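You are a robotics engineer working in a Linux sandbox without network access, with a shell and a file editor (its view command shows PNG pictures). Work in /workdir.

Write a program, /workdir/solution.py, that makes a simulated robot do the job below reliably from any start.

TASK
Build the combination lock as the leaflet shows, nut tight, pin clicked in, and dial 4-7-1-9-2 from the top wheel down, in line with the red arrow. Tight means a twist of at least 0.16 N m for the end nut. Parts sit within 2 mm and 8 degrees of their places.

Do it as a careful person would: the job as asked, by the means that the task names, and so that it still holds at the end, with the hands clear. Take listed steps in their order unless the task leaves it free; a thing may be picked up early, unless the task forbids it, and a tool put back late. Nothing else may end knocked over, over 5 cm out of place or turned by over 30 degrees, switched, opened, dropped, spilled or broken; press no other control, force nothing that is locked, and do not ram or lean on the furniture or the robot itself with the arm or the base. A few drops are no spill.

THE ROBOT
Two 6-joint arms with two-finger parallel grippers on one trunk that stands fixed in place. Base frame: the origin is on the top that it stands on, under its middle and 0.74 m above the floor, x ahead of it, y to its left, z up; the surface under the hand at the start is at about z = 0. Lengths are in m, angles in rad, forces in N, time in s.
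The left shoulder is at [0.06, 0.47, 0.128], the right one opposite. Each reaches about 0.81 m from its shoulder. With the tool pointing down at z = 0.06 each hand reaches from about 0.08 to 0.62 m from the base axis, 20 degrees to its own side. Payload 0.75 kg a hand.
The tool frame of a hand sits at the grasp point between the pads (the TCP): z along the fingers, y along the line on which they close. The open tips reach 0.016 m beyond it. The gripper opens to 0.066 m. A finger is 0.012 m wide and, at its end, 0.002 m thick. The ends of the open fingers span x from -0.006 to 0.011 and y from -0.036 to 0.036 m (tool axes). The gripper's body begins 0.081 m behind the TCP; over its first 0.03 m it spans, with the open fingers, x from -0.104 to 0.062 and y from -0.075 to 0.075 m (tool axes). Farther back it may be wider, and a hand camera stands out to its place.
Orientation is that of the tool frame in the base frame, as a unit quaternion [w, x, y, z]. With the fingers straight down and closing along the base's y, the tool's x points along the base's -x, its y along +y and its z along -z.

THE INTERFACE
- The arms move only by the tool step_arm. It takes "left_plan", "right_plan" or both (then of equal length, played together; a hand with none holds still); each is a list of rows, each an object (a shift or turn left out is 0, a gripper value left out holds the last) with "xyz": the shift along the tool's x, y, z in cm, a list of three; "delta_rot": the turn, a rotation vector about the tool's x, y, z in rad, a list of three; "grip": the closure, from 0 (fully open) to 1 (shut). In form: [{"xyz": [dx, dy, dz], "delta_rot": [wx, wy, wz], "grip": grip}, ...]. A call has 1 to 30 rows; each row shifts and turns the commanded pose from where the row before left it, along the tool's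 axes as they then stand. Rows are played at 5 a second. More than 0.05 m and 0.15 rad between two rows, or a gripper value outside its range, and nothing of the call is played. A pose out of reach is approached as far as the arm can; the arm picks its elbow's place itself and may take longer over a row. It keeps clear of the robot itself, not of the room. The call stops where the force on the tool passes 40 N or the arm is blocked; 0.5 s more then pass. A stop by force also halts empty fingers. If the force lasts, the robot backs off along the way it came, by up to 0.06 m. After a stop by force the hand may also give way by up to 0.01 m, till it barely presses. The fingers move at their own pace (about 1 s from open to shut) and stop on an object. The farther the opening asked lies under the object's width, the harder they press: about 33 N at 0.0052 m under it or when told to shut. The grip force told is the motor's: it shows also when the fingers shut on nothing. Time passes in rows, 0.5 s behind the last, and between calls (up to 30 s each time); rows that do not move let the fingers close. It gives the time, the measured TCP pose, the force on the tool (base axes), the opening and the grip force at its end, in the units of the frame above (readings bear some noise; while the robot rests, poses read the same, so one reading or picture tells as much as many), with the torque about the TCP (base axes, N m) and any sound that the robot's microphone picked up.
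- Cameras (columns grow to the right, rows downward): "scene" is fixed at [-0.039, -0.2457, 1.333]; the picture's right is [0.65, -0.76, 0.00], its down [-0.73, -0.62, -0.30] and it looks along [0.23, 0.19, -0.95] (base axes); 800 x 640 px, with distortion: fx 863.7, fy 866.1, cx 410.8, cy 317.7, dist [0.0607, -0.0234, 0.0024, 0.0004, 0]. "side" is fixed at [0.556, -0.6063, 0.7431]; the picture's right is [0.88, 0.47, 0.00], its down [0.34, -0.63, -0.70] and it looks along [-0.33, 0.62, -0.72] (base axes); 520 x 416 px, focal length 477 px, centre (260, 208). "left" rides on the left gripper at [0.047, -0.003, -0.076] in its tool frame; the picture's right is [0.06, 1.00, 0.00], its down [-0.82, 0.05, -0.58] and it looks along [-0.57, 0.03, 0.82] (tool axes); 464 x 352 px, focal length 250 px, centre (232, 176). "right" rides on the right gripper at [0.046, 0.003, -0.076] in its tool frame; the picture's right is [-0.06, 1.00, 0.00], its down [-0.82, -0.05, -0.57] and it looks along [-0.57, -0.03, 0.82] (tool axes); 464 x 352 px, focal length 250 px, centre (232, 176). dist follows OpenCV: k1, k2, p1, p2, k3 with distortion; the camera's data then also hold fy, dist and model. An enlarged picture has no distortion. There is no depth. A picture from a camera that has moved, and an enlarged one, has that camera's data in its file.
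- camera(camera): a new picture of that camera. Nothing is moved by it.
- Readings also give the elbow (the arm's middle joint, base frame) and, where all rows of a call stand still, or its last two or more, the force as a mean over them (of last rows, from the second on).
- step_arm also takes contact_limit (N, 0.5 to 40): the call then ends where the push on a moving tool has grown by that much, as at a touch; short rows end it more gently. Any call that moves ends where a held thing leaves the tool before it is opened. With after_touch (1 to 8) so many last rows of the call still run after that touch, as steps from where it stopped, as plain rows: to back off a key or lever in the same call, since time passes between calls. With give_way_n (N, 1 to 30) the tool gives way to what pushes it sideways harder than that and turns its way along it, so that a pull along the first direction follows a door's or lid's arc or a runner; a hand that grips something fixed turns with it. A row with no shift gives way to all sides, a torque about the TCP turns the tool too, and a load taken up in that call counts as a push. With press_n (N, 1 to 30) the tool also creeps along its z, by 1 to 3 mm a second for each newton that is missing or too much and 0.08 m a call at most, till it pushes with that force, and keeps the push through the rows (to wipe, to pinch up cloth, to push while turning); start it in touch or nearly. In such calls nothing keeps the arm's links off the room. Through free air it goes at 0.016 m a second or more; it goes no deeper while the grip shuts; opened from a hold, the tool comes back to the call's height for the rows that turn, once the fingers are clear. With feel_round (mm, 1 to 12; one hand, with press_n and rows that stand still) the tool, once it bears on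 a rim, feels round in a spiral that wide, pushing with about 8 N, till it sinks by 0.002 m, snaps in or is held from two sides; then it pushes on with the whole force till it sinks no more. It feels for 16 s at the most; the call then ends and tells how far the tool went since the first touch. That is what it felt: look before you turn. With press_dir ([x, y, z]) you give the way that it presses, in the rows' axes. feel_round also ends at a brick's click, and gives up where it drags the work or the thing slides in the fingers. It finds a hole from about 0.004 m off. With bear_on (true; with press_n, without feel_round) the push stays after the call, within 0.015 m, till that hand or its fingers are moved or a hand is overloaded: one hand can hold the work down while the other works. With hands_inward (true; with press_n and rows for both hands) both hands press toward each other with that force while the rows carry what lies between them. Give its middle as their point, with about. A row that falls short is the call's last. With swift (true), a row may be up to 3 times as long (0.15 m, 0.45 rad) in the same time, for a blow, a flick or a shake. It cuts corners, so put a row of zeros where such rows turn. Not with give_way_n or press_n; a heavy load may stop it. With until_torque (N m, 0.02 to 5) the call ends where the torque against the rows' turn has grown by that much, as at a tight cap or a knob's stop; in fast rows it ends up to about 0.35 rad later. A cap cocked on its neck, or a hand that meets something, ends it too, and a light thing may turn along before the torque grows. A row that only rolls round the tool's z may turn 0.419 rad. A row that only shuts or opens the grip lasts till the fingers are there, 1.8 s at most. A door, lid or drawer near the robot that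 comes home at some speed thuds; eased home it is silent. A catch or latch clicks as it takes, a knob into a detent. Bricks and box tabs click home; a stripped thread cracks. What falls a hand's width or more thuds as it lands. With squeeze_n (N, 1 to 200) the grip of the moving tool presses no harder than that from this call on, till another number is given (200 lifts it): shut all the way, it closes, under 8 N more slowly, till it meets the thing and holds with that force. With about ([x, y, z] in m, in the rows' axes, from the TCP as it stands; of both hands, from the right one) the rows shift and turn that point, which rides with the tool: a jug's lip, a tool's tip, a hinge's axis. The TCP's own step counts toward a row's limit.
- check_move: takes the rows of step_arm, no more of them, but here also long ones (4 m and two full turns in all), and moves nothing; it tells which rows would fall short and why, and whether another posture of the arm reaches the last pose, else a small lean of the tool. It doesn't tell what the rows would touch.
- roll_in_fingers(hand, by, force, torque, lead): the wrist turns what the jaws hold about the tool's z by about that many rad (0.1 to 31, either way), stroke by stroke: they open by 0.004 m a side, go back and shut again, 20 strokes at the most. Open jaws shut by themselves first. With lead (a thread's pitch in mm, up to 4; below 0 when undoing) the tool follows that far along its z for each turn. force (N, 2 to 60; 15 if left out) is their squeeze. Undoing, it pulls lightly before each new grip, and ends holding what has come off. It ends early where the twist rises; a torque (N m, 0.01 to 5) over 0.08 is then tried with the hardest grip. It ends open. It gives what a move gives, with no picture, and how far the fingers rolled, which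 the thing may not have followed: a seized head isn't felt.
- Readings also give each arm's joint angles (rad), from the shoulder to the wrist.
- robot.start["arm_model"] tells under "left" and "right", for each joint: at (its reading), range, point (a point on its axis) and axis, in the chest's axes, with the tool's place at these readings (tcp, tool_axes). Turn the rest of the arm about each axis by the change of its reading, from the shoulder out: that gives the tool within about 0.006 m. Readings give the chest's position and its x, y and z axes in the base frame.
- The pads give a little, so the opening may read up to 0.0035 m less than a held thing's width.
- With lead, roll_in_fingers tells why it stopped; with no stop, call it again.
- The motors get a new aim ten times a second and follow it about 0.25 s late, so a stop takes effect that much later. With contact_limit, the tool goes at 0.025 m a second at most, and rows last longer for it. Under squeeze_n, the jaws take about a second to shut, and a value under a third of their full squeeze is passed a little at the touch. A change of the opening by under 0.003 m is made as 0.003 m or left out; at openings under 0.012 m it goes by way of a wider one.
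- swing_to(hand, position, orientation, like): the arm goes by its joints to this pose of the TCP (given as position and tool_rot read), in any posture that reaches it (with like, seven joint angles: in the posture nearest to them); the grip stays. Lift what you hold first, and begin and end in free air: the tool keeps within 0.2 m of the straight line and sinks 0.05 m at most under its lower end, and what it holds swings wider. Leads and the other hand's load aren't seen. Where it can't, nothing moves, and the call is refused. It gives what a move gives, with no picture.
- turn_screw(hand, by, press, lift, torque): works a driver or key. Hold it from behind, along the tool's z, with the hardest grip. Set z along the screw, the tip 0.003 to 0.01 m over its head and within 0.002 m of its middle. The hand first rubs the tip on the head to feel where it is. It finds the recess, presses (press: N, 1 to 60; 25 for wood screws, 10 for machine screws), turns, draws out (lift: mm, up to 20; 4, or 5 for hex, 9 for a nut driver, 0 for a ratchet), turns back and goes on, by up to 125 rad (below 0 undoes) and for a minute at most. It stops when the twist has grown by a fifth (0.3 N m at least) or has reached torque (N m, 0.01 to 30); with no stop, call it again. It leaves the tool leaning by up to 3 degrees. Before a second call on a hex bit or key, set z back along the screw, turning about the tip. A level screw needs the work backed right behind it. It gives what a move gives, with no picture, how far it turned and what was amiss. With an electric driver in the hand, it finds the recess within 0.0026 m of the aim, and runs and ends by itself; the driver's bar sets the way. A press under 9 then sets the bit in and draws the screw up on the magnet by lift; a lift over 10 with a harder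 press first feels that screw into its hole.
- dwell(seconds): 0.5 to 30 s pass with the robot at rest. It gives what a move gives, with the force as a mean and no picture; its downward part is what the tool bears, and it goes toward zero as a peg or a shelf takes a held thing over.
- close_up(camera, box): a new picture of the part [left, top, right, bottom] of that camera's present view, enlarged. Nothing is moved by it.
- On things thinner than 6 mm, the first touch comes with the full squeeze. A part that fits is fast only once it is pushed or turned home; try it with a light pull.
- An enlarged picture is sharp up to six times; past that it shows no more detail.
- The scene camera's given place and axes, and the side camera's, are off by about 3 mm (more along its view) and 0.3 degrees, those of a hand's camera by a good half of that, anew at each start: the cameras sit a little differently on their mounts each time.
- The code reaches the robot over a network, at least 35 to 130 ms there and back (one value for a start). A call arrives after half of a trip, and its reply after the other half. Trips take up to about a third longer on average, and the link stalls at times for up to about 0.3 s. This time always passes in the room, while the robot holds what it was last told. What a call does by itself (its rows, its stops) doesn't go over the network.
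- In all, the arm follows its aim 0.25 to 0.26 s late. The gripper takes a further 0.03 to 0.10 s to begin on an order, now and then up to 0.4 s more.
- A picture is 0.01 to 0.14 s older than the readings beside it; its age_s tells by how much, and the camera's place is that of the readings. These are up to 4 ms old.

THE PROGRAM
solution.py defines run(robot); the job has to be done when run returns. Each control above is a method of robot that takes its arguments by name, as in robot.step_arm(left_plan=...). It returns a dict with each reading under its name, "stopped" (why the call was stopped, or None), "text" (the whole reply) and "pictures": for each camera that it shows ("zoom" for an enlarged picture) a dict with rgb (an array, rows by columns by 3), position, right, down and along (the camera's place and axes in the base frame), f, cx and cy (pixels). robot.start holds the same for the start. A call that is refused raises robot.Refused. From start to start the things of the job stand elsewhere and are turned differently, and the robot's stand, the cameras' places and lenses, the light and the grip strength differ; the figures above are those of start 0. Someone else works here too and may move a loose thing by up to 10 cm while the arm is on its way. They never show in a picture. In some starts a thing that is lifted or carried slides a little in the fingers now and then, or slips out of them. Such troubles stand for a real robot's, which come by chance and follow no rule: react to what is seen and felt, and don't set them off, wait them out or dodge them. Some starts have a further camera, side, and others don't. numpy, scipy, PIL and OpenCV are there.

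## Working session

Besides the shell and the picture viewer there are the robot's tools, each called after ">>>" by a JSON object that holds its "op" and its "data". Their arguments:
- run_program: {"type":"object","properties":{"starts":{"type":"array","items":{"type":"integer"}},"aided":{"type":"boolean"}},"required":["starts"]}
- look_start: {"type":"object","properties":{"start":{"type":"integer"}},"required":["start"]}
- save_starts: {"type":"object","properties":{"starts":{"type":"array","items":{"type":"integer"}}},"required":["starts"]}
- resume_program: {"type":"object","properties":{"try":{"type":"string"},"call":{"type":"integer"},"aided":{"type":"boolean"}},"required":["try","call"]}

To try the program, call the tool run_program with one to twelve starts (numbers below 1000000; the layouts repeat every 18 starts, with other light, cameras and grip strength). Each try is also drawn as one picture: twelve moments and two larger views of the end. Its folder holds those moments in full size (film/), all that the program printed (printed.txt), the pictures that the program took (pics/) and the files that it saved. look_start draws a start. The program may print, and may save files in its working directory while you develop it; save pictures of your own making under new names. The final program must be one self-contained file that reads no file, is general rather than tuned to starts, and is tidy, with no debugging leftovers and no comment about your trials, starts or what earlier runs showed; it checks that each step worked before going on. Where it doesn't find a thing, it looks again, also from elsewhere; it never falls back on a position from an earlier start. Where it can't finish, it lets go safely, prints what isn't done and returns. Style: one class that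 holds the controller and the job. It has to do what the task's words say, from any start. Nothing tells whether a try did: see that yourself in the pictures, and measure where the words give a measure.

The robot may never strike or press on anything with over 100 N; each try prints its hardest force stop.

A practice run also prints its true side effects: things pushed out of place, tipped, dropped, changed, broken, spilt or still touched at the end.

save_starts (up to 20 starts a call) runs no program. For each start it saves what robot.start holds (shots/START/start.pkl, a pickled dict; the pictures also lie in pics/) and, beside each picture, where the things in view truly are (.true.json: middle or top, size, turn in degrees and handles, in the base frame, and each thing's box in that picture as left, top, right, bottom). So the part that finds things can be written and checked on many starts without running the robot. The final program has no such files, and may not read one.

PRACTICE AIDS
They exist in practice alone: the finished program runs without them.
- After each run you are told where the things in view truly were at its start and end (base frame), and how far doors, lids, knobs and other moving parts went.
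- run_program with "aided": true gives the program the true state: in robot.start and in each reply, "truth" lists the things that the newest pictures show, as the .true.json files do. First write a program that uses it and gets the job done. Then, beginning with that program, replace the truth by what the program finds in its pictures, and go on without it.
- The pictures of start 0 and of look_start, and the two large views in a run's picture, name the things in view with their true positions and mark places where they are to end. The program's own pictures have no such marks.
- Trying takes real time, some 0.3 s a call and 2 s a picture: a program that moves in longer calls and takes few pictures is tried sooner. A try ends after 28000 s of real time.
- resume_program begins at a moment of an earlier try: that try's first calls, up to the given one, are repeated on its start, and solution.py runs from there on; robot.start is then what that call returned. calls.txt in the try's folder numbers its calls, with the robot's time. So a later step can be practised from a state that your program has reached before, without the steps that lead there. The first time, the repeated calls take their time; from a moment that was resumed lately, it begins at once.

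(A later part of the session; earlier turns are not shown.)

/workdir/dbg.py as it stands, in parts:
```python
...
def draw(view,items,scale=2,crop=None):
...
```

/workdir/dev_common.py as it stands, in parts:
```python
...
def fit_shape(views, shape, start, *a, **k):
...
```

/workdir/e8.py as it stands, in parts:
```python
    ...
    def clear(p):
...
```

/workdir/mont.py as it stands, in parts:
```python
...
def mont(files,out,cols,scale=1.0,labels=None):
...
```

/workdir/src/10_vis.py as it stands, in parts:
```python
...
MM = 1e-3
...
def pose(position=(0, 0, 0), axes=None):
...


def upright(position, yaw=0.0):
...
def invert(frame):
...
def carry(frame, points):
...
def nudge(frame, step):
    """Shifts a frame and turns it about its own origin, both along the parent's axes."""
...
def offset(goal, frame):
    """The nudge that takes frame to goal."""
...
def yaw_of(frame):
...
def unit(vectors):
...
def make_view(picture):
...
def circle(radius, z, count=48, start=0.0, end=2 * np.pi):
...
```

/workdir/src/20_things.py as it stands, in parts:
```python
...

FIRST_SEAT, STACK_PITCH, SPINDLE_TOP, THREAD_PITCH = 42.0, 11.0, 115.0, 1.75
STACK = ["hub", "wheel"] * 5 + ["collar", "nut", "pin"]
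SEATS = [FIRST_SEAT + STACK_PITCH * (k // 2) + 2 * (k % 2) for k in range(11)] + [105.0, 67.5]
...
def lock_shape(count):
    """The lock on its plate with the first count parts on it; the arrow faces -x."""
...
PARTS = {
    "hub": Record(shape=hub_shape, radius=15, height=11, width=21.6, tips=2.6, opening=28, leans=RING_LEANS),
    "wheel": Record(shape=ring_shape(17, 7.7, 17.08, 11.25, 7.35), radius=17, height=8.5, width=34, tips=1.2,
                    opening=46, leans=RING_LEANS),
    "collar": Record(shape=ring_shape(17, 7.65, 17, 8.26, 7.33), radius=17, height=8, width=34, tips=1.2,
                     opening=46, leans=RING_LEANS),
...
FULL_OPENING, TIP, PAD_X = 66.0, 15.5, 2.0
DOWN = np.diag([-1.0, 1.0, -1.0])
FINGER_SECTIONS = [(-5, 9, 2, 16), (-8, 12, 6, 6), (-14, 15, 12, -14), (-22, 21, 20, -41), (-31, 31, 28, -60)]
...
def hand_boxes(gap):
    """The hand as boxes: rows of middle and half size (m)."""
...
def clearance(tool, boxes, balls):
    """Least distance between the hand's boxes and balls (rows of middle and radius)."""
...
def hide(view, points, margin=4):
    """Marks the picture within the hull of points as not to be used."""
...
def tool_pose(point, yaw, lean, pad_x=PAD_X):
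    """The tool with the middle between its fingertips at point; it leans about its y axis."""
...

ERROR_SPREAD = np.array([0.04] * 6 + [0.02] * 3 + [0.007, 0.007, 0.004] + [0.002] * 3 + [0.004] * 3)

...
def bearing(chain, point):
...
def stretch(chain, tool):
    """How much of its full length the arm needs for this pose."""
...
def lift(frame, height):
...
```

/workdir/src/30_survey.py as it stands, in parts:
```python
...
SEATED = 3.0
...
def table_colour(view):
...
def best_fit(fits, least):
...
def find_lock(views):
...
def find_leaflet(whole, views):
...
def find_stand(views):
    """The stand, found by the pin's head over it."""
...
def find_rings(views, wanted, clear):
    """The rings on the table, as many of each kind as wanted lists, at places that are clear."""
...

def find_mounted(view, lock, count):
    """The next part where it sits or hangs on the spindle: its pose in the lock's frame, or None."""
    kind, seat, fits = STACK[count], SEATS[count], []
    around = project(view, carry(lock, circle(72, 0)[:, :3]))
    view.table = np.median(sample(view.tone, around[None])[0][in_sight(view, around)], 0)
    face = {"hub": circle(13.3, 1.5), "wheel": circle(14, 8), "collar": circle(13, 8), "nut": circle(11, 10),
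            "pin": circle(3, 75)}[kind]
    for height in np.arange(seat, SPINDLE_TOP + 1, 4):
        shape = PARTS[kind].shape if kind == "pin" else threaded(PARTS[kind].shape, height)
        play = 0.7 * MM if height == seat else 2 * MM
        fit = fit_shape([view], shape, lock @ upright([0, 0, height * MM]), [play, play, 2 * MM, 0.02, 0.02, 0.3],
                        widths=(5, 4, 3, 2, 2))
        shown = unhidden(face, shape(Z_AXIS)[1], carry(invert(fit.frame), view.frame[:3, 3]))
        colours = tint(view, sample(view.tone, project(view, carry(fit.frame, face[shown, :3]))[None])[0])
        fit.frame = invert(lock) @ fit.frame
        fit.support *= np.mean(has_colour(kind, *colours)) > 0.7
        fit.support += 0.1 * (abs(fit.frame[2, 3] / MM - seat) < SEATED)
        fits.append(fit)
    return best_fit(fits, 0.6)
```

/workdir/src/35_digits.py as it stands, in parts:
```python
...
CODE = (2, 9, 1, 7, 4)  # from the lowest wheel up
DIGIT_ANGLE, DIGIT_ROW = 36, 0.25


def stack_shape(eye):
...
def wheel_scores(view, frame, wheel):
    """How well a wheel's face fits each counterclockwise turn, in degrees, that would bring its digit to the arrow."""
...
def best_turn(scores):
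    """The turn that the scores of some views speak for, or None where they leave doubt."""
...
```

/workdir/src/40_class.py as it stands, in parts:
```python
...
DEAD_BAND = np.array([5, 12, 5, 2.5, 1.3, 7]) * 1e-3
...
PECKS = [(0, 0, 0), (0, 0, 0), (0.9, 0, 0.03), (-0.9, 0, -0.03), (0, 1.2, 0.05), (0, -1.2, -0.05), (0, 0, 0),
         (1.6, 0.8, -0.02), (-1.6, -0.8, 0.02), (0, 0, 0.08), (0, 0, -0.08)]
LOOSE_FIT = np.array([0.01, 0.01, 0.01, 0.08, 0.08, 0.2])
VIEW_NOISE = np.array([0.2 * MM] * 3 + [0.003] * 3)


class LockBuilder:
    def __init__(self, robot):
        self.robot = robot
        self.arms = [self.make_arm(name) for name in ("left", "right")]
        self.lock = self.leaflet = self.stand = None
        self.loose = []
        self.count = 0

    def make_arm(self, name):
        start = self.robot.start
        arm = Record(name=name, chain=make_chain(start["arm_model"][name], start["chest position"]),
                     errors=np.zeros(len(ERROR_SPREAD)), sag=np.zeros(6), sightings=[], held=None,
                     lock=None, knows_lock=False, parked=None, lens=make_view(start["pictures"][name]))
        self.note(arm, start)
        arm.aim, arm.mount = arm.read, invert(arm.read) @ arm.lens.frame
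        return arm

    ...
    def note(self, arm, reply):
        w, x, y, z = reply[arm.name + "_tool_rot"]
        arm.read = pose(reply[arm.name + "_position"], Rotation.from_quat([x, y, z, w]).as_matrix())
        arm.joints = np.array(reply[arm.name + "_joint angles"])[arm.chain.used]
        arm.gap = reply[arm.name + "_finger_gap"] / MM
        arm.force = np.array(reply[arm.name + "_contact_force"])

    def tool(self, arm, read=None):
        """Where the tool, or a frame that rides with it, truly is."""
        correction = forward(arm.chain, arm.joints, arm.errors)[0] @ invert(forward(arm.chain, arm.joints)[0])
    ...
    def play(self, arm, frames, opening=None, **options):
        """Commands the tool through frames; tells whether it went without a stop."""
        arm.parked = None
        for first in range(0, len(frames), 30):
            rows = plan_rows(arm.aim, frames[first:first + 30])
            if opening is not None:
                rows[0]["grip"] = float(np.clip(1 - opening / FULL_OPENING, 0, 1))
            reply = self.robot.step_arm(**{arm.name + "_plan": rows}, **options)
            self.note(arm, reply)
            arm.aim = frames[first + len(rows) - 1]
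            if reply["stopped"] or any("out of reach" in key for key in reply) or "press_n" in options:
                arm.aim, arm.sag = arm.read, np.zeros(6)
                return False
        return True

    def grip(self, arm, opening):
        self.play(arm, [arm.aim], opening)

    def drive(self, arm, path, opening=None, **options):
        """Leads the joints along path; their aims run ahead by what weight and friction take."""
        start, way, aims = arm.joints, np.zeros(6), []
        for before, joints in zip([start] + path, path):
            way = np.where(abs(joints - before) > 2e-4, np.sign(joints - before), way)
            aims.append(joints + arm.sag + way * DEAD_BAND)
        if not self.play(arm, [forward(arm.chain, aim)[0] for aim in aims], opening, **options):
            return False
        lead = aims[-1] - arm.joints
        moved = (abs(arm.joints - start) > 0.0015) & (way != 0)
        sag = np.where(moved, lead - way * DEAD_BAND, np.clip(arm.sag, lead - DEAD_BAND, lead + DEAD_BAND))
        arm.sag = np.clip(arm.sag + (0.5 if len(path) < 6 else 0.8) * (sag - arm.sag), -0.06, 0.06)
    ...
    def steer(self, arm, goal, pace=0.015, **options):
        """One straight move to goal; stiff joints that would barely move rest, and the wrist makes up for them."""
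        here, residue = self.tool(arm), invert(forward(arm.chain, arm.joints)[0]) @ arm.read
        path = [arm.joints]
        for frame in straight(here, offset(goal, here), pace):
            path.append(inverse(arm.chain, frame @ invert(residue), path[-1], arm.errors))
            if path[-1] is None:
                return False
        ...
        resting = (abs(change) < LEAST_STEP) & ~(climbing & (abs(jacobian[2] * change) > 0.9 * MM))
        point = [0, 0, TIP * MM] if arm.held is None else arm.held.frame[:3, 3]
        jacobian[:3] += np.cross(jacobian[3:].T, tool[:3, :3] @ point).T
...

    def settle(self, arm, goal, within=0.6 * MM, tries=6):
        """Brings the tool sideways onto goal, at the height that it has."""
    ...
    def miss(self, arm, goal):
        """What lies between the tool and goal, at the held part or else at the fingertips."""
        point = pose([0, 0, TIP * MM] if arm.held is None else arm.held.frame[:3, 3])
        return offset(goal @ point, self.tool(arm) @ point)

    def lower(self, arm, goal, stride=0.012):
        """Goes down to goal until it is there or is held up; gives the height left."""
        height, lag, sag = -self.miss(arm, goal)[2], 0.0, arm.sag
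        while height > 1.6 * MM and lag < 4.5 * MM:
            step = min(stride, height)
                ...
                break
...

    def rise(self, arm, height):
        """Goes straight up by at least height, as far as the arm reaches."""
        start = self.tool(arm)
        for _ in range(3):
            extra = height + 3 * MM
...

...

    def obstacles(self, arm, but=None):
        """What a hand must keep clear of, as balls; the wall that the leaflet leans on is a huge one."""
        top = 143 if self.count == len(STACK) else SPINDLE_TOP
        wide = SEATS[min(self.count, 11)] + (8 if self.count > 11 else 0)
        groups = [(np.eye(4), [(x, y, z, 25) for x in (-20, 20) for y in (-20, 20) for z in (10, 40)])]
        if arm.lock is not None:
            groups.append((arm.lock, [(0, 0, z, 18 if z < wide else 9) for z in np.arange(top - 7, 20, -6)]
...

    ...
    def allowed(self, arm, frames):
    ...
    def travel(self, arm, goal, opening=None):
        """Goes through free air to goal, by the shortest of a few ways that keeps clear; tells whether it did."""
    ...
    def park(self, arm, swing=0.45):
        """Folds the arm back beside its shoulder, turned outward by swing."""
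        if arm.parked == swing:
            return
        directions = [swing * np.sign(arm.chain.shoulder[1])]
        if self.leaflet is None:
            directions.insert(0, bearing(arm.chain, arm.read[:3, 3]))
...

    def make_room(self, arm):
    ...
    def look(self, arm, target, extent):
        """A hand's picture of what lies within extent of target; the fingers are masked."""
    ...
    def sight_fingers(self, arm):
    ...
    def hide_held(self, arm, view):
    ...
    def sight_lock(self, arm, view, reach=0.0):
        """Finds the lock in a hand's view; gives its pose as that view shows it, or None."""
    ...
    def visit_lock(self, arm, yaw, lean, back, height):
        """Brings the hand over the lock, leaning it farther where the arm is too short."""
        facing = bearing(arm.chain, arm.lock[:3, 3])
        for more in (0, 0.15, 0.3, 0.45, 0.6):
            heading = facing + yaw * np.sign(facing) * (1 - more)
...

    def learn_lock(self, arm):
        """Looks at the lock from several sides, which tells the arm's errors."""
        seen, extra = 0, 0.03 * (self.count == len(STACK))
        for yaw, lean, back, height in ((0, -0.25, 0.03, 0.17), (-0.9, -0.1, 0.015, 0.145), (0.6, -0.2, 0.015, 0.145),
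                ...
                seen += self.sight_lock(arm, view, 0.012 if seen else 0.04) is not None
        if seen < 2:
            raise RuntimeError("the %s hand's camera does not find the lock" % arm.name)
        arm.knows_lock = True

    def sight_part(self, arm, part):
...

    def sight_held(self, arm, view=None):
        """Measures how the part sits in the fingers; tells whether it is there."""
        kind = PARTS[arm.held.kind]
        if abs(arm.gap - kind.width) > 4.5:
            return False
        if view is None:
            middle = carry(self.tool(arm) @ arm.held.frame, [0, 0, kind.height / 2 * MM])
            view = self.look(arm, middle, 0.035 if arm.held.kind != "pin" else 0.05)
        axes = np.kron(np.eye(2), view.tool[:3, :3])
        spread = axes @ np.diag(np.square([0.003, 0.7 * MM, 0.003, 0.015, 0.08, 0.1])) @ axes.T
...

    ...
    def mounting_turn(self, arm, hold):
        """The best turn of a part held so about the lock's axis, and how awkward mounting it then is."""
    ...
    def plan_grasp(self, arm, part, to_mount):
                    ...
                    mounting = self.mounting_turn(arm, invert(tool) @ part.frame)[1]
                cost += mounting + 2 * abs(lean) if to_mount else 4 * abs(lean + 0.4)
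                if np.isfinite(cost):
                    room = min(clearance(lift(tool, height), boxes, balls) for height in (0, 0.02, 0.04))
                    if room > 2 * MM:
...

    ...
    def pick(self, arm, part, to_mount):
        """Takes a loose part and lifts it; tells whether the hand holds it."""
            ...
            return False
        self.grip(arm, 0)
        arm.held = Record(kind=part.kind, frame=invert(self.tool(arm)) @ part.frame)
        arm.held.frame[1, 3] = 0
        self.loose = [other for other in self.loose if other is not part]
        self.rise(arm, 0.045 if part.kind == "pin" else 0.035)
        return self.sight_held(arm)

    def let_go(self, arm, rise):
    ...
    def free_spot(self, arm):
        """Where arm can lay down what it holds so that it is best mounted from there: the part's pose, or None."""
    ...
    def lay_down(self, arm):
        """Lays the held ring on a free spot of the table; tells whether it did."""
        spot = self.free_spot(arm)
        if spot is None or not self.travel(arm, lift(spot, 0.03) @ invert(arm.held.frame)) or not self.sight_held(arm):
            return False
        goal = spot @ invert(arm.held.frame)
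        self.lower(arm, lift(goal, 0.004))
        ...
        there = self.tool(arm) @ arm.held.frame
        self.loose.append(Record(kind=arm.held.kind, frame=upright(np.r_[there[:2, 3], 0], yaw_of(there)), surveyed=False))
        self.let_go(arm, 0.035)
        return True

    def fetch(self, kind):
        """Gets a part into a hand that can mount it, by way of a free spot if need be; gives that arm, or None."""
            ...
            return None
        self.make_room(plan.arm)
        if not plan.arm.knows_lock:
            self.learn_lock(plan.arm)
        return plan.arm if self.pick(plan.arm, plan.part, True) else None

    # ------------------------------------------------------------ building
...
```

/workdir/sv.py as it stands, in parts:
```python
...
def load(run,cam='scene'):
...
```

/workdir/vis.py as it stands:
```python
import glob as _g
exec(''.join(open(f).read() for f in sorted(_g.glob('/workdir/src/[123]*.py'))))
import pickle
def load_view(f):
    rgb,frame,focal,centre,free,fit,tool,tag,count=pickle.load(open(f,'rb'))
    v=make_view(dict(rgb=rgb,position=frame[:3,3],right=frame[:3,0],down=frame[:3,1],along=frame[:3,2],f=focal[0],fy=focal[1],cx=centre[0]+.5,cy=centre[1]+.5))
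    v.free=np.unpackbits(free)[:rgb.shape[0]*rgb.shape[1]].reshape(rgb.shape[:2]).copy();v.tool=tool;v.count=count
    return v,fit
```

```bash
cd /workdir && cp -r src src_backup1 && python3 - <<'EOF'
import re
p='src/20_things.py';s=open(p).read()
s=s.replace("FIRST_SEAT, STACK_PITCH, SPINDLE_TOP, THREAD_PITCH = 42.0, 11.0, 115.0, 1.75","FIRST_SEAT, STACK_PITCH, SPINDLE_TOP = 42.0, 11.0, 115.0")
s=s.replace("[0.007, 0.007, 0.004]","[0.009, 0.009, 0.004]")
open(p,'w').write(s)

p='src/30_survey.py';s=open(p).read()
s=s.replace('''def find_mounted(view, lock, count):
    """The next part where it sits or hangs on the spindle: its pose in the lock's frame, or None."""''','''def find_mounted(view, lock, count):
    """The height (mm) at which the next part sits or hangs on the spindle, or None."""''')
s=s.replace('''        fits.append(fit)
    return best_fit(fits, 0.6)''','''        fits.append(fit)
    frame = best_fit(fits, 0.6)
    return None if frame is None else frame[2, 3] / MM''')
open(p,'w').write(s)

p='src/35_digits.py';s=open(p).read()
s=s.replace("DIGIT_ANGLE, DIGIT_ROW = 36, 0.25\n","DIGIT_ANGLE, DIGIT_ROW = 36, 0.25\nSTACK_PLAY = np.array([1 * MM, 1 * MM, 0.5 * MM, 0.015, 0.015, 0.008])\n")
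open(p,'w').write(s)

p='src/40_class.py';s=open(p).read()
s=s.replace('''VIEW_NOISE = np.array([0.2 * MM] * 3 + [0.003] * 3)
''','''VIEW_NOISE = np.array([0.2 * MM] * 3 + [0.003] * 3)
WIDE, ENTRY_TIPS, NUT_TIPS = 50.0, 128.0, 108.0
TIGHT, SLACK_TURN = 0.25, 0.15
DIAL_AIM, DIAL_LIMIT = np.radians(2.5), np.radians(4.5)
''')
s=s.replace('''        self.loose = []
        self.count = 0
''','''        self.loose, self.tried = [], []
        self.count = 0
''')
s=s.replace('''lock=None, knows_lock=False, parked=None, lens''','''lock=None, knows_lock=False, parked=None, heard="", lens''')
s=s.replace('''        arm.force = np.array(reply[arm.name + "_contact_force"])
''','''        arm.force = np.array(reply[arm.name + "_contact_force"])
        arm.torque = -np.dot(reply[arm.name + "_wrist_torque"], arm.read[:3, 2])
        arm.heard += str(reply.get("heard") or "")
''')
s=s.replace(''' or "press_n" in options:''',':')
s=s.replace('''        self.play(arm, [arm.aim], opening)

''','''        self.play(arm, [arm.aim], opening)

    def holds(self, arm):
        return arm.held is not None and abs(arm.gap - PARTS[arm.held.kind].width) < 4.5

    def roll(self, arm, angle, step=0.4, **options):
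        """Rolls the tool about its own axis, clockwise as seen from behind; tells whether it went without a stop."""
        count, sag = int(abs(angle) / step) + 1, arm.sag
        free = self.play(arm, [arm.aim @ upright([0, 0, 0], angle * (k + 1) / count) for k in range(count)], **options)
        arm.sag = sag
        return free

''')
s=s.replace('''        while height > 1.6 * MM and lag < 4.5 * MM:''','''        while height > 1.6 * MM and lag < 4.5 * MM and (arm.held is None or self.holds(arm)):''')
s=s.replace('''    def obstacles(self, arm, but=None):
        """What a hand must keep clear of, as balls; the wall that the leaflet leans on is a huge one."""
        top = 143 if self.count == len(STACK) else SPINDLE_TOP
        wide = SEATS[min(self.count, 11)] + (8 if self.count > 11 else 0)
        groups = [(np.eye(4), [(x, y, z, 25) for x in (-20, 20) for y in (-20, 20) for z in (10, 40)])]
''','''    def lock_top(self):
        """How high (mm) the lock stands, or may stand while the pin is not known to be elsewhere."""
        about = self.loose + [arm.held for arm in self.arms if arm.held is not None]
        if self.count == len(STACK):
            return SEATS[-1] + PARTS["pin"].height
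        return SPINDLE_TOP + 50 * (STACK[self.count] == "pin" and all(part.kind != "pin" for part in about))

    def obstacles(self, arm, but=None):
        """What a hand must keep clear of, as balls; whatever is behind the leaflet is a huge one."""
        top, wide = self.lock_top(), SEATS[min(self.count, 11)] + (8 if self.count > 11 else 0)
        groups = [(np.eye(4), [(x, y, z, 25) for x in (-20, 20) for y in (-20, 20) for z in (10, 40)]
                   + [(0, 0, z, 20) for z in range(60, 420, 20)])]
''')
s=s.replace('''        kind = PARTS[arm.held.kind]
        if abs(arm.gap - kind.width) > 4.5:
            return False
        if view is None:
            middle = carry(self.tool(arm) @ arm.held.frame, [0, 0, kind.height / 2 * MM])
            view = self.look(arm, middle, 0.035 if arm.held.kind != "pin" else 0.05)
''','''        if not self.holds(arm):
            return False
        kind = PARTS[arm.held.kind]
        middle = carry(self.tool(arm) @ arm.held.frame, [0, 0, kind.height / 2 * MM])
        view = self.look(arm, middle, 0.035 if arm.held.kind != "pin" else 0.05)
''')
s=s.replace("def sight_held(self, arm, view=None):","def sight_held(self, arm):")
s=s.replace('''        seen, extra = 0, 0.03 * (self.count == len(STACK))''','''        seen, extra = 0, (self.lock_top() - SPINDLE_TOP) * MM''')
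s=s.replace('''        if seen < 2:
            raise RuntimeError("the %s hand's camera does not find the lock" % arm.name)
        arm.knows_lock = True
''','''        arm.knows_lock = seen > 1

    def take_over(self, arm):
        """Clears the way for arm to work at the lock; tells whether it knows its way there."""
        self.make_room(arm)
        if not arm.knows_lock:
            self.learn_lock(arm)
        return arm.knows_lock

    def sight_mounted(self, arm):
        """The height (mm) of the next part on the spindle, or None; unless it is at its seat, seen from three sides."""
        height = None
        for stance in (None, (-0.4, -0.3, 0.03), (0.4, -0.45, 0.04)):
            if stance is None or self.visit_lock(arm, *stance, (self.lock_top() + 25) * MM):
                view = self.look(arm, carry(arm.lock, [0, 0, 0.11 if self.count > 10 else 0.06]), 0.065)
                lock = self.sight_lock(arm, view)
                height = find_mounted(view, arm.lock if lock is None else lock, self.count) or height
            if self.seated(height):
                break
        return height

    def seated(self, height):
        return height is not None and abs(height - SEATS[self.count]) < SEATED
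''')
s=s.replace('''        """Looks at the lock from several sides, which tells the arm's errors."""''','''        """Looks at the lock from several sides, which tells the arm's errors."""''')
s=s.replace('''        facing = bearing(arm.chain, arm.lock[:3, 3])
        for more in''','''        self.back_out(arm)
        facing = bearing(arm.chain, arm.lock[:3, 3])
        for more in''')
s=s.replace('''        if arm.parked == swing:
            return
''','''        if arm.parked == swing:
            return
        self.back_out(arm)
''')
s=s.replace('''                cost += mounting + 2 * abs(lean) if to_mount else 4 * abs(lean + 0.4)
''','''                cost += mounting + 2 * abs(lean) if to_mount else 4 * abs(lean + 0.4)
                cost += sum(np.linalg.norm(offset(tool, other) * [20, 20, 20, 3, 3, 3]) < 1 for other in self.tried)
''')
s=s.replace('''        self.grip(arm, 0)
        arm.held = Record(kind=part.kind, frame=invert(self.tool(arm)) @ part.frame)
        arm.held.frame[1, 3] = 0
        self.loose = [other for other in self.loose if other is not part]
        self.rise(arm, 0.045 if part.kind == "pin" else 0.035)
        return self.sight_held(arm)
''','''        if not self.take(arm, part.kind, part.frame):
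            self.let_go(arm, 0.035)
            return False
        self.loose = [other for other in self.loose if other is not part]
        self.rise(arm, 0.045 if part.kind == "pin" else 0.035)
        return self.sight_held(arm)

    def take(self, arm, kind, frame):
        """Shuts the fingers on a part at frame; tells whether they hold it."""
        self.grip(arm, 0)
        arm.held = Record(kind=kind, frame=invert(self.tool(arm)) @ frame)
        arm.held.frame[1, 3] = 0
        return self.holds(arm)
''')
s=s.replace('''        """Lays the held ring on a free spot of the table; tells whether it did."""
        spot = self.free_spot(arm)
        if spot is None or not self.travel(arm, lift(spot, 0.03) @ invert(arm.held.frame)) or not self.sight_held(arm):
            return False
''','''        """Lays the held ring on a free spot of the table, or sets the pin back in its stand; tells whether it did."""
        spot, hover = (self.free_spot(arm), 0.03) if arm.held.kind != "pin" else (self.pin_place(arm), 0.04)
        if spot is None or not self.travel(arm, lift(spot, hover) @ invert(arm.held.frame)) or not self.holds(arm):
            return False
        self.sight_held(arm)
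''')
s=s.replace('''        self.loose.append(Record(kind=arm.held.kind, frame=upright(np.r_[there[:2, 3], 0], yaw_of(there)), surveyed=False))
''','''        self.loose.append(Record(kind=arm.held.kind, frame=upright(np.r_[there[:2, 3], spot[2, 3]], yaw_of(there)),
                                 surveyed=False))
''')
s=s.replace('''        self.make_room(plan.arm)
        if not plan.arm.knows_lock:
            self.learn_lock(plan.arm)
        return plan.arm if self.pick(plan.arm, plan.part, True) else None
''','''        self.tried.append(plan.tool)
''')
open(p,'w').write(s)
EOF
grep -n "self.tried.append" -B14 -A3 src/40_class.py
```

```text
575-        return True
576-
577-    def fetch(self, kind):
578-        """Gets a part into a hand that can mount it, by way of a free spot if need be; gives that arm, or None."""
579-        plan = self.best_grasp(kind, True)
580-        if kind != "pin" and (plan is None or plan.cost > AWKWARD):
581-            relay = self.best_grasp(kind, False)
582-            if relay is not None:
583-                self.make_room(relay.arm)
584-                if not (self.pick(relay.arm, relay.part, False) and self.lay_down(relay.arm)):
585-                    return None
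586-                plan = self.best_grasp(kind, True)
587-        if plan is None:
588-            return None
589:        self.tried.append(plan.tool)
590-
591-    # ------------------------------------------------------------ building
592-
```

```bash
cd /workdir && python3 - <<'EOF'
p='src/40_class.py';s=open(p).read()
s=s.replace("(self.pin_place(arm), 0.04)","(arm.held.origin, 0.04)")
s=s.replace("arm.held = Record(kind=kind, frame=invert(self.tool(arm)) @ frame)","arm.held = Record(kind=kind, frame=invert(self.tool(arm)) @ frame, origin=frame)")
s=s.replace('''                if not (self.pick(relay.arm, relay.part, False) and self.lay_down(relay.arm)):
                    return None
''','''                if not (self.pick(relay.arm, relay.part, False) and self.lay_down(relay.arm)):
                    self.tried.append(relay.tool)
                    return None
''')
s=s.replace('''        if plan is None:
            return None
        self.tried.append(plan.tool)
''','''        if plan is None:
            return None
        if self.take_over(plan.arm) and self.pick(plan.arm, plan.part, True):
            return plan.arm
        self.tried.append(plan.tool)
        return None
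''')
i=s.index("    # ------------------------------------------------------------ building")
s=s[:i]+'''    # ------------------------------------------------------------ the hand round the spindle

    def straddle_pose(self, arm, tips, twist=0.0, back=0.0):
        """The tool on the lock's axis, its fingertips at that height (mm), rolled clockwise by twist."""
        heading = bearing(arm.chain, arm.lock[:3, 3])
        spot = carry(arm.lock, [0, 0, tips * MM]) - back * np.array([np.cos(heading), np.sin(heading), 0])
        return tool_pose(spot, heading - twist, 0, 0)

    def twist(self, arm):
        return yaw_of(invert(self.straddle_pose(arm, 0)) @ self.tool(arm))

    def on_axis(self, arm, frame, below):
        """The height (mm) of a frame that rides with the tool, if it is at the spindle and below that; else None."""
        place = carry(invert(arm.lock) @ self.tool(arm), frame[:3, 3]) / MM
        return place[2] if np.hypot(*place[:2]) < 20 and place[2] < below else None

    def straddle(self, arm):
        """Brings the open hand round the spindle from the side."""
        if self.on_axis(arm, FINGERTIPS, ENTRY_TIPS + 5) is None or self.tool(arm)[2, 2] > -0.995:
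            self.back_out(arm)
            if not self.travel(arm, self.straddle_pose(arm, ENTRY_TIPS, back=0.05), WIDE):
                raise RuntimeError("the %s arm finds no way to the lock" % arm.name)
            self.steer(arm, self.straddle_pose(arm, ENTRY_TIPS), 0.01)
        if arm.gap < WIDE - 10:
            self.grip(arm, WIDE)

    def back_out(self, arm):
        """Takes the hand, and what it holds, clear of the spindle."""
        if arm.lock is None:
            return
        lowest = self.on_axis(arm, FINGERTIPS if arm.held is None else arm.held.frame, SPINDLE_TOP + 5)
        if lowest is not None:
            self.rise(arm, (SPINDLE_TOP + 10 - lowest) * MM)
        if arm.held is None and self.on_axis(arm, FINGERTIPS, self.lock_top() + 3) is not None:
            tool = self.tool(arm)
            slot = unit(tool[:3, 0] * [1, 1, 0])
            self.steer(arm, nudge(tool, np.r_[0.05 * slot * np.sign(slot @ (arm.chain.shoulder - tool[:3, 3])), 0, 0, 0]), 0.01)

    def roll_room(self, arm, tips):
        """The least and the greatest twist that the hand round the spindle has room for."""
        boxes, balls, ends = hand_boxes(WIDE), self.obstacles(arm), []
        balls = balls[np.linalg.norm(balls[:, :2] - arm.lock[:2, 3], axis=1) > 0.06]
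        for way in (-1, 1):
            twists = [0.0]
            for twist in way * np.arange(0.1, 2.55, 0.1):
                if min(clearance(self.straddle_pose(arm, z, twist), boxes, balls) for z in (tips, ENTRY_TIPS)) < 0.012:
                    break
                twists.append(twist)
            while len(twists) > 3 and not self.allowed(arm, [
                    arm.aim @ upright([0, 0, 0], share * (twists[-1] - self.twist(arm))) for share in np.linspace(0.1, 1, 10)]):
                del twists[-3:]
            ends.append(twists[-1])
        return ends

    def surround(self, arm, tips, twist):
        """Sets the open hand, which is round the spindle, at that twist and height; tells whether it got there."""
        self.roll(arm, twist - self.twist(arm))
        goal = self.straddle_pose(arm, tips, twist)
        if self.miss(arm, goal)[2] > 1 * MM:
            self.steer(arm, goal)
        self.settle(arm, goal, 1.5 * MM)
        self.lower(arm, goal)
        self.settle(arm, goal, 0.8 * MM, 4)
        return self.miss(arm, goal)[2] > -3.5 * MM

    def retake(self, arm, height):
        """Takes hold of the next part where it hangs on the spindle."""
        kind = STACK[self.count]
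        self.straddle(arm)
        self.surround(arm, height + PARTS[kind].tips + 1, 0.0)
        if not self.take(arm, kind, arm.lock @ upright([0, 0, height * MM])):
            self.let_go(arm, 0.0)

    # ------------------------------------------------------------ building

    def aim_at_lock(self, arm, angle, height):
        """Looks at the held part and the lock; gives the tool's pose for the part at height on the spindle."""
        view = self.look(arm, carry(arm.lock, [0, 0, 0.06]), 0.065)
        if not self.sight_held(arm):
            return None
        self.hide_held(arm, view)
        lock = self.sight_lock(arm, view)
        return (arm.lock if lock is None else lock) @ upright([0, 0, height * MM], angle) @ invert(arm.held.frame)

    def pass_rim(self, arm, angle, rim, depth):
        """Gets the held part past an edge at height rim by depth (mm), feeling for the way with small offsets."""
        for x, y, twist in PECKS:
            goal = self.aim_at_lock(arm, angle + twist * (arm.held.kind == "hub"), rim)
            if goal is None:
                return False
            goal = nudge(goal, np.r_[arm.lock[:3, :3] @ [x * MM, y * MM, 0], 0, 0, 0])
            self.settle(arm, goal, 1.5 * MM)
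            self.lower(arm, lift(goal, 3.5 * MM))
            self.settle(arm, goal, 0.7 * MM, 4)
            if self.lower(arm, lift(goal, -depth * MM), 0.005) < (depth - min(depth / 2, 3.5)) * MM:
                return True
            self.rise(arm, 7 * MM)
        return False

    def enter(self, arm, depth):
        """Carries the held part over the spindle and past its top; gives the part's turn about it, or None."""
        self.back_out(arm)
        angle, _ = self.mounting_turn(arm, arm.held.frame)
        over = arm.lock @ upright([0, 0, (SPINDLE_TOP + 12) * MM], angle) @ invert(arm.held.frame)
        return angle if self.travel(arm, over) and self.pass_rim(arm, angle, SPINDLE_TOP, depth) else None

    def thread_on(self, arm):
        """Puts the held ring on the spindle and carries it down to its seat; tells whether it let go of it there."""
        kind, seat = STACK[self.count], SEATS[self.count]
        angle = self.enter(arm, 7)
        if angle is None or kind != "collar" and not self.pass_rim(arm, angle, FLATS_TOP if kind == "hub" else seat + 9, 7):
            return False
        here = self.tool(arm)
        goal = lift(here, seat * MM - (here @ arm.held.frame)[2, 3])
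        for twist in (0, 0.02, -0.02, 0):
            if self.lower(arm, goal, 0.008) < 3 * MM:
                break
            self.rise(arm, 4 * MM)
            goal = self.aim_at_lock(arm, angle + twist, seat)
            if goal is None:
                return False
        self.let_go(arm, 0.0)
        self.back_out(arm)
        return True

    def run_nut(self, arm, angle, step):
        """Turns the nut clockwise by angle, stroke by stroke; tells whether it ran freely all the way."""
        self.straddle(arm)
        start, end = self.roll_room(arm, NUT_TIPS)[::int(np.sign(angle))]
        for _ in range(int(np.ceil(angle / (end - start)))):
            self.surround(arm, NUT_TIPS, start)
            self.grip(arm, 0)
            free = self.roll(arm, end - start, step, until_torque=0.13 if angle > 0 else 0.4)
            self.grip(arm, PARTS["nut"].opening)
            if not free:
                return False
        return True

    def tighten(self, arm):
        """Twists the seated nut in small steps till it bears well over what counts as tight; tells whether it did."""
        self.straddle(arm)
        self.surround(arm, NUT_TIPS - 1, -0.5)
        idle, torques = [], [0.0]
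        for _ in range(7):
            self.roll(arm, 0.04)
            idle.append(arm.torque)
        self.grip(arm, 0)
        while len(torques) < 22 and np.mean(torques[-2:]) < TIGHT and self.roll(arm, 0.035):
            torques.append(arm.torque - np.mean(idle[1:]))
        self.grip(arm, PARTS["nut"].opening)
        return np.mean(torques[-3:]) > 0.8 * TIGHT

    def screw_on(self, arm):
        """Starts the held nut on the thread, runs it down and tightens it; tells whether it is tight."""
        if self.on_axis(arm, arm.held.frame, SPINDLE_TOP - 2.5) is None and self.enter(arm, 5.5) is None:
            return False
        self.roll(arm, self.roll_room(arm, NUT_TIPS)[1] - self.twist(arm), 0.1, until_torque=0.13)
        self.let_go(arm, 0.0)
        self.run_nut(arm, 16, 0.3)
        for _ in range(6):
            if self.run_nut(arm, 14, 0.1):
                continue
            height = self.sight_mounted(arm)
            if height is None or height > SPINDLE_TOP - 1.5:
                return False
            if not self.seated(height):
                self.run_nut(arm, -2 * np.pi, 0.2)
            elif self.tighten(arm):
                return True
        return False

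    def push_in(self, arm):
        """Sets the held pin into the spindle and pushes it home; tells whether it clicked."""
        if self.on_axis(arm, arm.held.frame, SPINDLE_TOP - 8) is None and self.enter(arm, 9) is None:
            return False
        here, arm.heard = self.tool(arm), ""
        goal = lift(here, SEATS[-1] * MM - (here @ arm.held.frame)[2, 3])
        self.lower(arm, goal, 0.006)
        sag = arm.sag
        for _ in range(25):
            clicked = "snap" in arm.heard or "click" in arm.heard
            if clicked or arm.force[2] > 34 or not self.holds(arm):
                break
            self.steer(arm, lift(goal, -self.miss(arm, goal)[2] - 4 * MM), 0.004)
        for share in (0.5, 0.5, 0):
            arm.sag = sag + share * (arm.sag - sag)
            self.steer(arm, lift(goal, -self.miss(arm, goal)[2]))
        self.grip(arm, WIDE)
        arm.held = None
        self.rise(arm, 0.025)
        return clicked

    def mount(self, arm):
        """Brings the held part to its place; tells whether it is seen there."""
        kind = STACK[self.count]
        for _ in range(3):
            done = {"nut": self.screw_on, "pin": self.push_in}.get(kind, self.thread_on)(arm)
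            if self.holds(arm):
                if kind != "pin":
                    return False
                continue
            if arm.held is not None:
                self.let_go(arm, 0.0)
                self.back_out(arm)
            height = self.sight_mounted(arm)
            if self.seated(height) and (done or kind not in ("nut", "pin")):
                return True
            if height is not None:
                self.retake(arm, height)
            if arm.held is None or kind not in ("nut", "pin"):
                return False
        return False

    def empty_hands(self):
        for arm in self.arms:
            if self.holds(arm) and (arm.held.kind != "nut" or self.on_axis(arm, arm.held.frame, SPINDLE_TOP - 3) is None):
                self.back_out(arm)
                self.lay_down(arm)
            if arm.held is not None:
                self.let_go(arm, 0.0)

    def add_part(self):
        """Gets the next part to its place; after a setback it looks afresh at where everything is."""
        kind, self.tried = STACK[self.count], []
        for _ in range(7):
            arm = self.fetch(kind)
            if arm is not None and self.mount(arm):
                return
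            self.empty_hands()
            self.survey()
        raise RuntimeError("the %s does not get to its place" % kind)

    # ------------------------------------------------------------ dialling

    def read_dial(self, arm):
        """The counterclockwise turn that each wheel still needs."""
        scores = []
        for yaw, lean in ((-0.8, -0.4), (-0.2, -0.4), (0.4, -0.4), (-0.5, -0.25), (-1.2, -0.4), (0.1, -0.6)):
            if self.visit_lock(arm, yaw, lean, 0.035, 0.145):
                view = self.look(arm, carry(arm.lock, [0, 0, 0.07]), 0.048)
                lock = self.sight_lock(arm, view)
                stack = fit_shape([view], stack_shape, arm.lock if lock is None else lock, STACK_PLAY,
                                  widths=(8, 6, 4, 3, 2, 2))
                if stack.support > 0.55:
                    scores.append([wheel_scores(view, stack.frame, wheel) for wheel in range(len(CODE))])
            turns = [best_turn(views) for views in zip(*scores)]
            if len(scores) > 1 and None not in turns:
                return turns
        raise RuntimeError("the wheels cannot be read")

    def turn_wheel(self, arm, wheel, angle):
        """Turns a wheel clockwise by angle; it always ends clockwise, so that the stack's play lies one way."""
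        tips = SEATS[2 * wheel + 1] + 1.5
        self.straddle(arm)
        low, high = self.roll_room(arm, tips)
        angle = np.clip(angle, low - high + SLACK_TURN, high - low)
        back = min(angle - SLACK_TURN, 0)
        if self.surround(arm, tips, np.clip(-angle / 2, low - back, high - max(angle, 0))):
            self.grip(arm, 0)
            end = self.twist(arm) + angle
            if back == 0 or self.roll(arm, back, 0.15, until_torque=0.4):
                self.roll(arm, end - self.twist(arm) + DEAD_BAND[5], 0.15, until_torque=0.4)
            self.grip(arm, WIDE)

    def dial(self):
        """Sets the wheels from the lowest up, since the fingers also turn the wheel above the one they hold."""
        arm = min(self.arms, key=lambda arm: stretch(arm.chain, self.straddle_pose(arm, ENTRY_TIPS)))
        self.take_over(arm)
        tries = np.zeros(len(CODE), int)
        for _ in range(20):
            turns = self.read_dial(arm)
            wrong = [wheel for wheel, turn in enumerate(turns)
                     if abs(turn) > (DIAL_LIMIT if tries[wheel] > 1 or tries[wheel + 1:].any() else DIAL_AIM)]
            if not wrong:
                return
            tries[wrong[0]] += 1
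            self.turn_wheel(arm, wrong[0], -turns[wrong[0]])
        raise RuntimeError("the wheels do not stay at the code")

    # ------------------------------------------------------------ finding things

    def tiles(self, camera, count):
        """A fixed camera's whole picture, and count by count enlarged ones that cover it."""
        whole, share = make_view(self.robot.camera(camera=camera)["pictures"][camera]), 4 / (3 * count)
        corners = [whole.size * [a, b] for a in np.linspace(0, 1 - share, count) for b in np.linspace(0, 1 - share, count)]
        boxes = [np.r_[corner, corner + share * whole.size].round().tolist() for corner in corners]
        return whole, [make_view(self.robot.close_up(camera=camera, box=box)["pictures"]["zoom"]) for box in boxes]

    def outlooks(self):
        """Pictures of the table: by the fixed cameras, with the arms parked in two ways, then by the hands."""
        for swing, camera, count in ((0.45, "scene", 4), (0.45, "side", 3), (1.1, "scene", 4)):
            if camera in self.robot.start["pictures"]:
                for arm in self.arms:
                    self.park(arm, swing)
                yield self.tiles(camera, count)
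        for arm in self.arms if self.lock is not None else []:
            spots = [np.array([x, y * np.sign(arm.chain.shoulder[1]), 0])
                     for x in np.arange(0.08, 0.5, 0.12) for y in np.arange(0.02, 0.45, 0.12)]
            for spot in sorted(spots, key=lambda spot: np.linalg.norm(spot - self.lock[:3, 3])):
                if any(part.kind == STACK[self.count] for part in self.loose):
                    return
                heading = bearing(arm.chain, spot)
                self.make_room(arm)
                if self.travel(arm, tool_pose(spot + [-0.02 * np.cos(heading), -0.02 * np.sin(heading), 0.18], heading, -0.1)):
                    view = self.look(arm, spot, 0.09)
                    yield view, [view]

    def is_clear(self, spot):
        """Whether nothing that is known stands at a spot of the table."""
        taken = [(self.lock, 0.04), (self.stand, 0.035)] + [(part.frame, 0.022) for part in self.loose]
        if self.leaflet is not None:
            ahead, aside, _ = carry(invert(self.leaflet), spot)
            if ahead > 0 and abs(aside) < 0.21:
                return False
        return all(frame is None or np.linalg.norm(spot[:2] - frame[:2, 3]) > room for frame, room in taken)

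    def survey(self):
        """Finds the lock, the leaflet and the parts still to be mounted; while one is missing it looks on."""
        self.loose = []
        for whole, views in self.outlooks():
            table = table_colour(whole)
            for view in views:
                view.table = table
            if self.lock is None:
                self.lock = self.arms[0].lock = self.arms[1].lock = find_lock(views)
                if self.lock is None:
                    continue
            if self.leaflet is None:
                self.leaflet = find_leaflet(whole, views)
            for view in views:
                hide(view, carry(self.lock, np.vstack([circle(19, 20), circle(19, self.lock_top())])[:, :3]))
            missing = list(STACK[self.count:])
            for part in self.loose:
                missing.remove(part.kind)
            stand = find_stand(views) if "pin" in missing else None
            if stand is not None:
                self.stand = stand
                self.loose.append(Record(kind="pin", frame=lift(stand, PIN_REST * MM), surveyed=True))
            self.loose += find_rings(views, missing, self.is_clear)
            if len(self.loose) == len(STACK) - self.count and self.leaflet is not None:
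                return
        if self.lock is None:
            raise RuntimeError("the lock is nowhere to be seen")

    # ------------------------------------------------------------ the job

    def work(self):
        try:
            self.survey()
            for arm in self.arms:
                self.sight_fingers(arm)
            while self.count < len(STACK):
                self.add_part()
                self.count += 1
            self.dial()
        except (RuntimeError, self.robot.Refused) as trouble:
            print("Not done: %s; left to do: %s." % (trouble, ", ".join(STACK[self.count:] + ["dialling"])))
        self.withdraw()

    def withdraw(self):
        try:
            self.empty_hands()
            for arm in self.arms:
                self.park(arm)
        except (RuntimeError, self.robot.Refused) as trouble:
            print("The hands are not parked: %s." % trouble)


def run(robot):
    LockBuilder(robot).work()
'''
s=s.replace('''    def rise(self, arm, height):
        """Goes straight up by at least height, as far as the arm reaches."""
        start = self.tool(arm)
        for _ in range(3):''','''    def rise(self, arm, height):
        """Goes straight up by at least height, as far as the arm reaches."""
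        start = self.tool(arm)
        for _ in range(3 if height else 0):''')
s=s.replace("point = [0, 0, TIP * MM] if arm.held is None else arm.held.frame[:3, 3]","point = (FINGERTIPS if arm.held is None else arm.held.frame)[:3, 3]")
s=s.replace("point = pose([0, 0, TIP * MM] if arm.held is None else arm.held.frame[:3, 3])","point = pose((FINGERTIPS if arm.held is None else arm.held.frame)[:3, 3])")
open(p,'w').write(s)
p='src/20_things.py';s=open(p).read()
s=s.replace("FIRST_SEAT, STACK_PITCH, SPINDLE_TOP = 42.0, 11.0, 115.0","FIRST_SEAT, STACK_PITCH, FLATS_TOP, SPINDLE_TOP, PIN_REST = 42.0, 11.0, 100.0, 115.0, 6.0")
s=s.replace("DOWN = np.diag","FINGERTIPS = pose([0, 0, TIP * MM])\nDOWN = np.diag")
open(p,'w').write(s)
EOF
cat > e13.py <<'EOF'
from dbg import *
for f in sorted(glob.glob('runs/018_start3/d0*.pkl'))+sorted(glob.glob('runs/019_start3/d00[1-8]*.pkl')):
    v,lock=load_view(f);truth=pickle.load(open(f[:-3]+'truth','rb'))
    if 'roll' in f or 'nut' in f: continue
    c=11 if '018' in f[:9] and 'pin' not in f else 12
    fit=fit_shape([v],lock_shape(c),lock,LOOSE_FIT if 0 else [.01]*3+[.08,.08,.2],widths=(6,4,3,2,2))
    h=find_mounted(v,fit.frame if fit.support>.55 and fit.count>=30 else lock,c)
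    print(f[5:], c,'%.2f %d'%(fit.support,fit.count),h,[t['foot_top_z'][0] for t in truth if t['name']==('end nut' if c==11 else 'locking pin')])
EOF
python3 e13.py
```

```text
018_start3/d005_open.pkl 11 0.64 116 109.91251584287214 [0.111]
018_start3/d007_open.pkl 11 0.72 124 None [0.11]
018_start3/d009_open.pkl 11 0.74 121 None [0.109]
018_start3/d011_open.pkl 11 0.72 122 None [0.109]
018_start3/d013_open.pkl 11 0.74 121 None [0.108]
018_start3/d015_open.pkl 11 0.70 123 None [0.107]
018_start3/d017_open.pkl 11 0.72 122 None [0.107]
018_start3/d019_open.pkl 11 0.79 121 None [0.106]
018_start3/d021_open.pkl 11 0.79 121 None [0.105]
018_start3/d023_open.pkl 11 0.74 137 104.31444808217947 [0.105]
018_start3/d024_tight.pkl 11 0.85 138 104.30478544871234 [0.105]
018_start3/d029_pin.pkl 12 0.91 90 None [0.087]
019_start3/d001_open.pkl 12 0.94 91 87.05268925700915 [0.088]
019_start3/d002_pushed.pkl 12 0.93 88 66.44907778979508 [0.067]
019_start3/d003_in.pkl 12 0.94 93 66.59414734074274 [0.067]Traceback (most recent call last):
  File "/workdir/e13.py", line 7, in <module>
    h=find_mounted(v,fit.frame if fit.support>.55 and fit.count>=30 else lock,c)
  File "<string>", line 653, in find_mounted
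  File "<string>", line 91, in sample
cv2.error: OpenCV(4.12.0) /io/opencv/modules/imgproc/src/imgwarp.cpp:1703: error: (-215:Assertion failed) !_map1.empty() in function 'remap'
```

```bash
cd /workdir && cat > e14.py <<'EOF'
from dbg import *
G=find_mounted.__globals__
ims=[]
_hc=G['has_colour'];_fs=G['fit_shape'];L=[]
def hc(kind,r,g,b):
    x=_hc(kind,r,g,b);L[-1]+=[np.round(np.mean(x),2),np.round([np.median(r),np.median(g),np.median(b)],2)];return x
def fs(*a,**k):
    f=_fs(*a,**k);L.append([round(f.frame[2,3]*1e3,1),round(f.support,2),f.count]);return f
for f in ['d005_open','d009_open','d015_open','d021_open','d023_open','d024_tight']:
    v,lock=load_view('runs/018_start3/'+f+'.pkl')
    fit=fit_shape([v],lock_shape(11),lock,[.01]*3+[.08,.08,.2],widths=(6,4,3,2,2))
    G['has_colour']=hc;G['fit_shape']=fs;L.clear()
    h=find_mounted(v,fit.frame,11);G['fit_shape']=_fs
    print(f,h,v.table**2,L)
    ims.append(draw(v,[(lock_shape(11),fit.frame)],1))
mont(ims,'v/a.jpg',3)
EOF
python3 e14.py
```

```text
d005_open 109.91251584287214 [131.902 115.923  86.182] [[np.float64(105.6), np.float64(0.24), 107, np.float64(0.65), array([0.57, 0.62, 0.77], dtype=float32)], [np.float64(109.9), np.float64(0.75), 107, np.float64(0.71), array([0.6 , 0.66, 0.82], dtype=float32)], [np.float64(114.1), np.float64(0.29), 107, np.float64(0.77), array([0.62, 0.68, 0.86], dtype=float32)]]
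d009_open None [141.192 124.325  93.168] [[np.float64(108.2), np.float64(0.78), 107, np.float64(0.62), array([0.58, 0.63, 0.77], dtype=float32)], [np.float64(108.4), np.float64(0.77), 107, np.float64(0.62), array([0.58, 0.63, 0.77], dtype=float32)], [np.float64(112.7), np.float64(0.3), 106, np.float64(0.67), array([0.6 , 0.65, 0.81], dtype=float32)]]
d015_open None [135.25  118.899  88.751] [[np.float64(106.0), np.float64(0.78), 107, np.float64(0.58), array([0.55, 0.6 , 0.74], dtype=float32)], [np.float64(107.5), np.float64(0.28), 107, np.float64(0.62), array([0.57, 0.61, 0.77], dtype=float32)], [np.float64(113.0), np.float64(0.18), 107, np.float64(0.81), array([0.63, 0.68, 0.86], dtype=float32)]]
d021_open None [143.309 126.671  94.26 ] [[np.float64(104.5), np.float64(0.75), 107, np.float64(0.65), array([0.57, 0.62, 0.77], dtype=float32)], [np.float64(110.8), np.float64(0.27), 107, np.float64(0.71), array([0.62, 0.67, 0.83], dtype=float32)], [np.float64(112.7), np.float64(0.21), 106, np.float64(0.77), array([0.65, 0.7 , 0.86], dtype=float32)]]
d023_open 104.31444808217947 [117.648 103.328  76.44 ] [[np.float64(104.7), np.float64(0.75), 103, np.float64(1.0), array([0.63, 0.68, 0.84], dtype=float32)], [np.float64(110.6), np.float64(0.28), 98, np.float64(1.0), array([0.63, 0.68, 0.83], dtype=float32)], [np.float64(112.4), np.float64(0.17), 98, np.float64(1.0), array([0.74, 0.8 , 0.95], dtype=float32)]]
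d024_tight 104.30478544871234 [135.304 118.749  88.722] [[np.float64(104.4), np.float64(0.76), 88, np.float64(0.83), array([0.58, 0.62, 0.74], dtype=float32)], [np.float64(110.1), np.float64(0.28), 82, np.float64(0.88), array([0.59, 0.63, 0.74], dtype=float32)], [np.float64(113.2), np.float64(0.14), 82, np.float64(0.92), array([0.62, 0.67, 0.81], dtype=float32)]]
```

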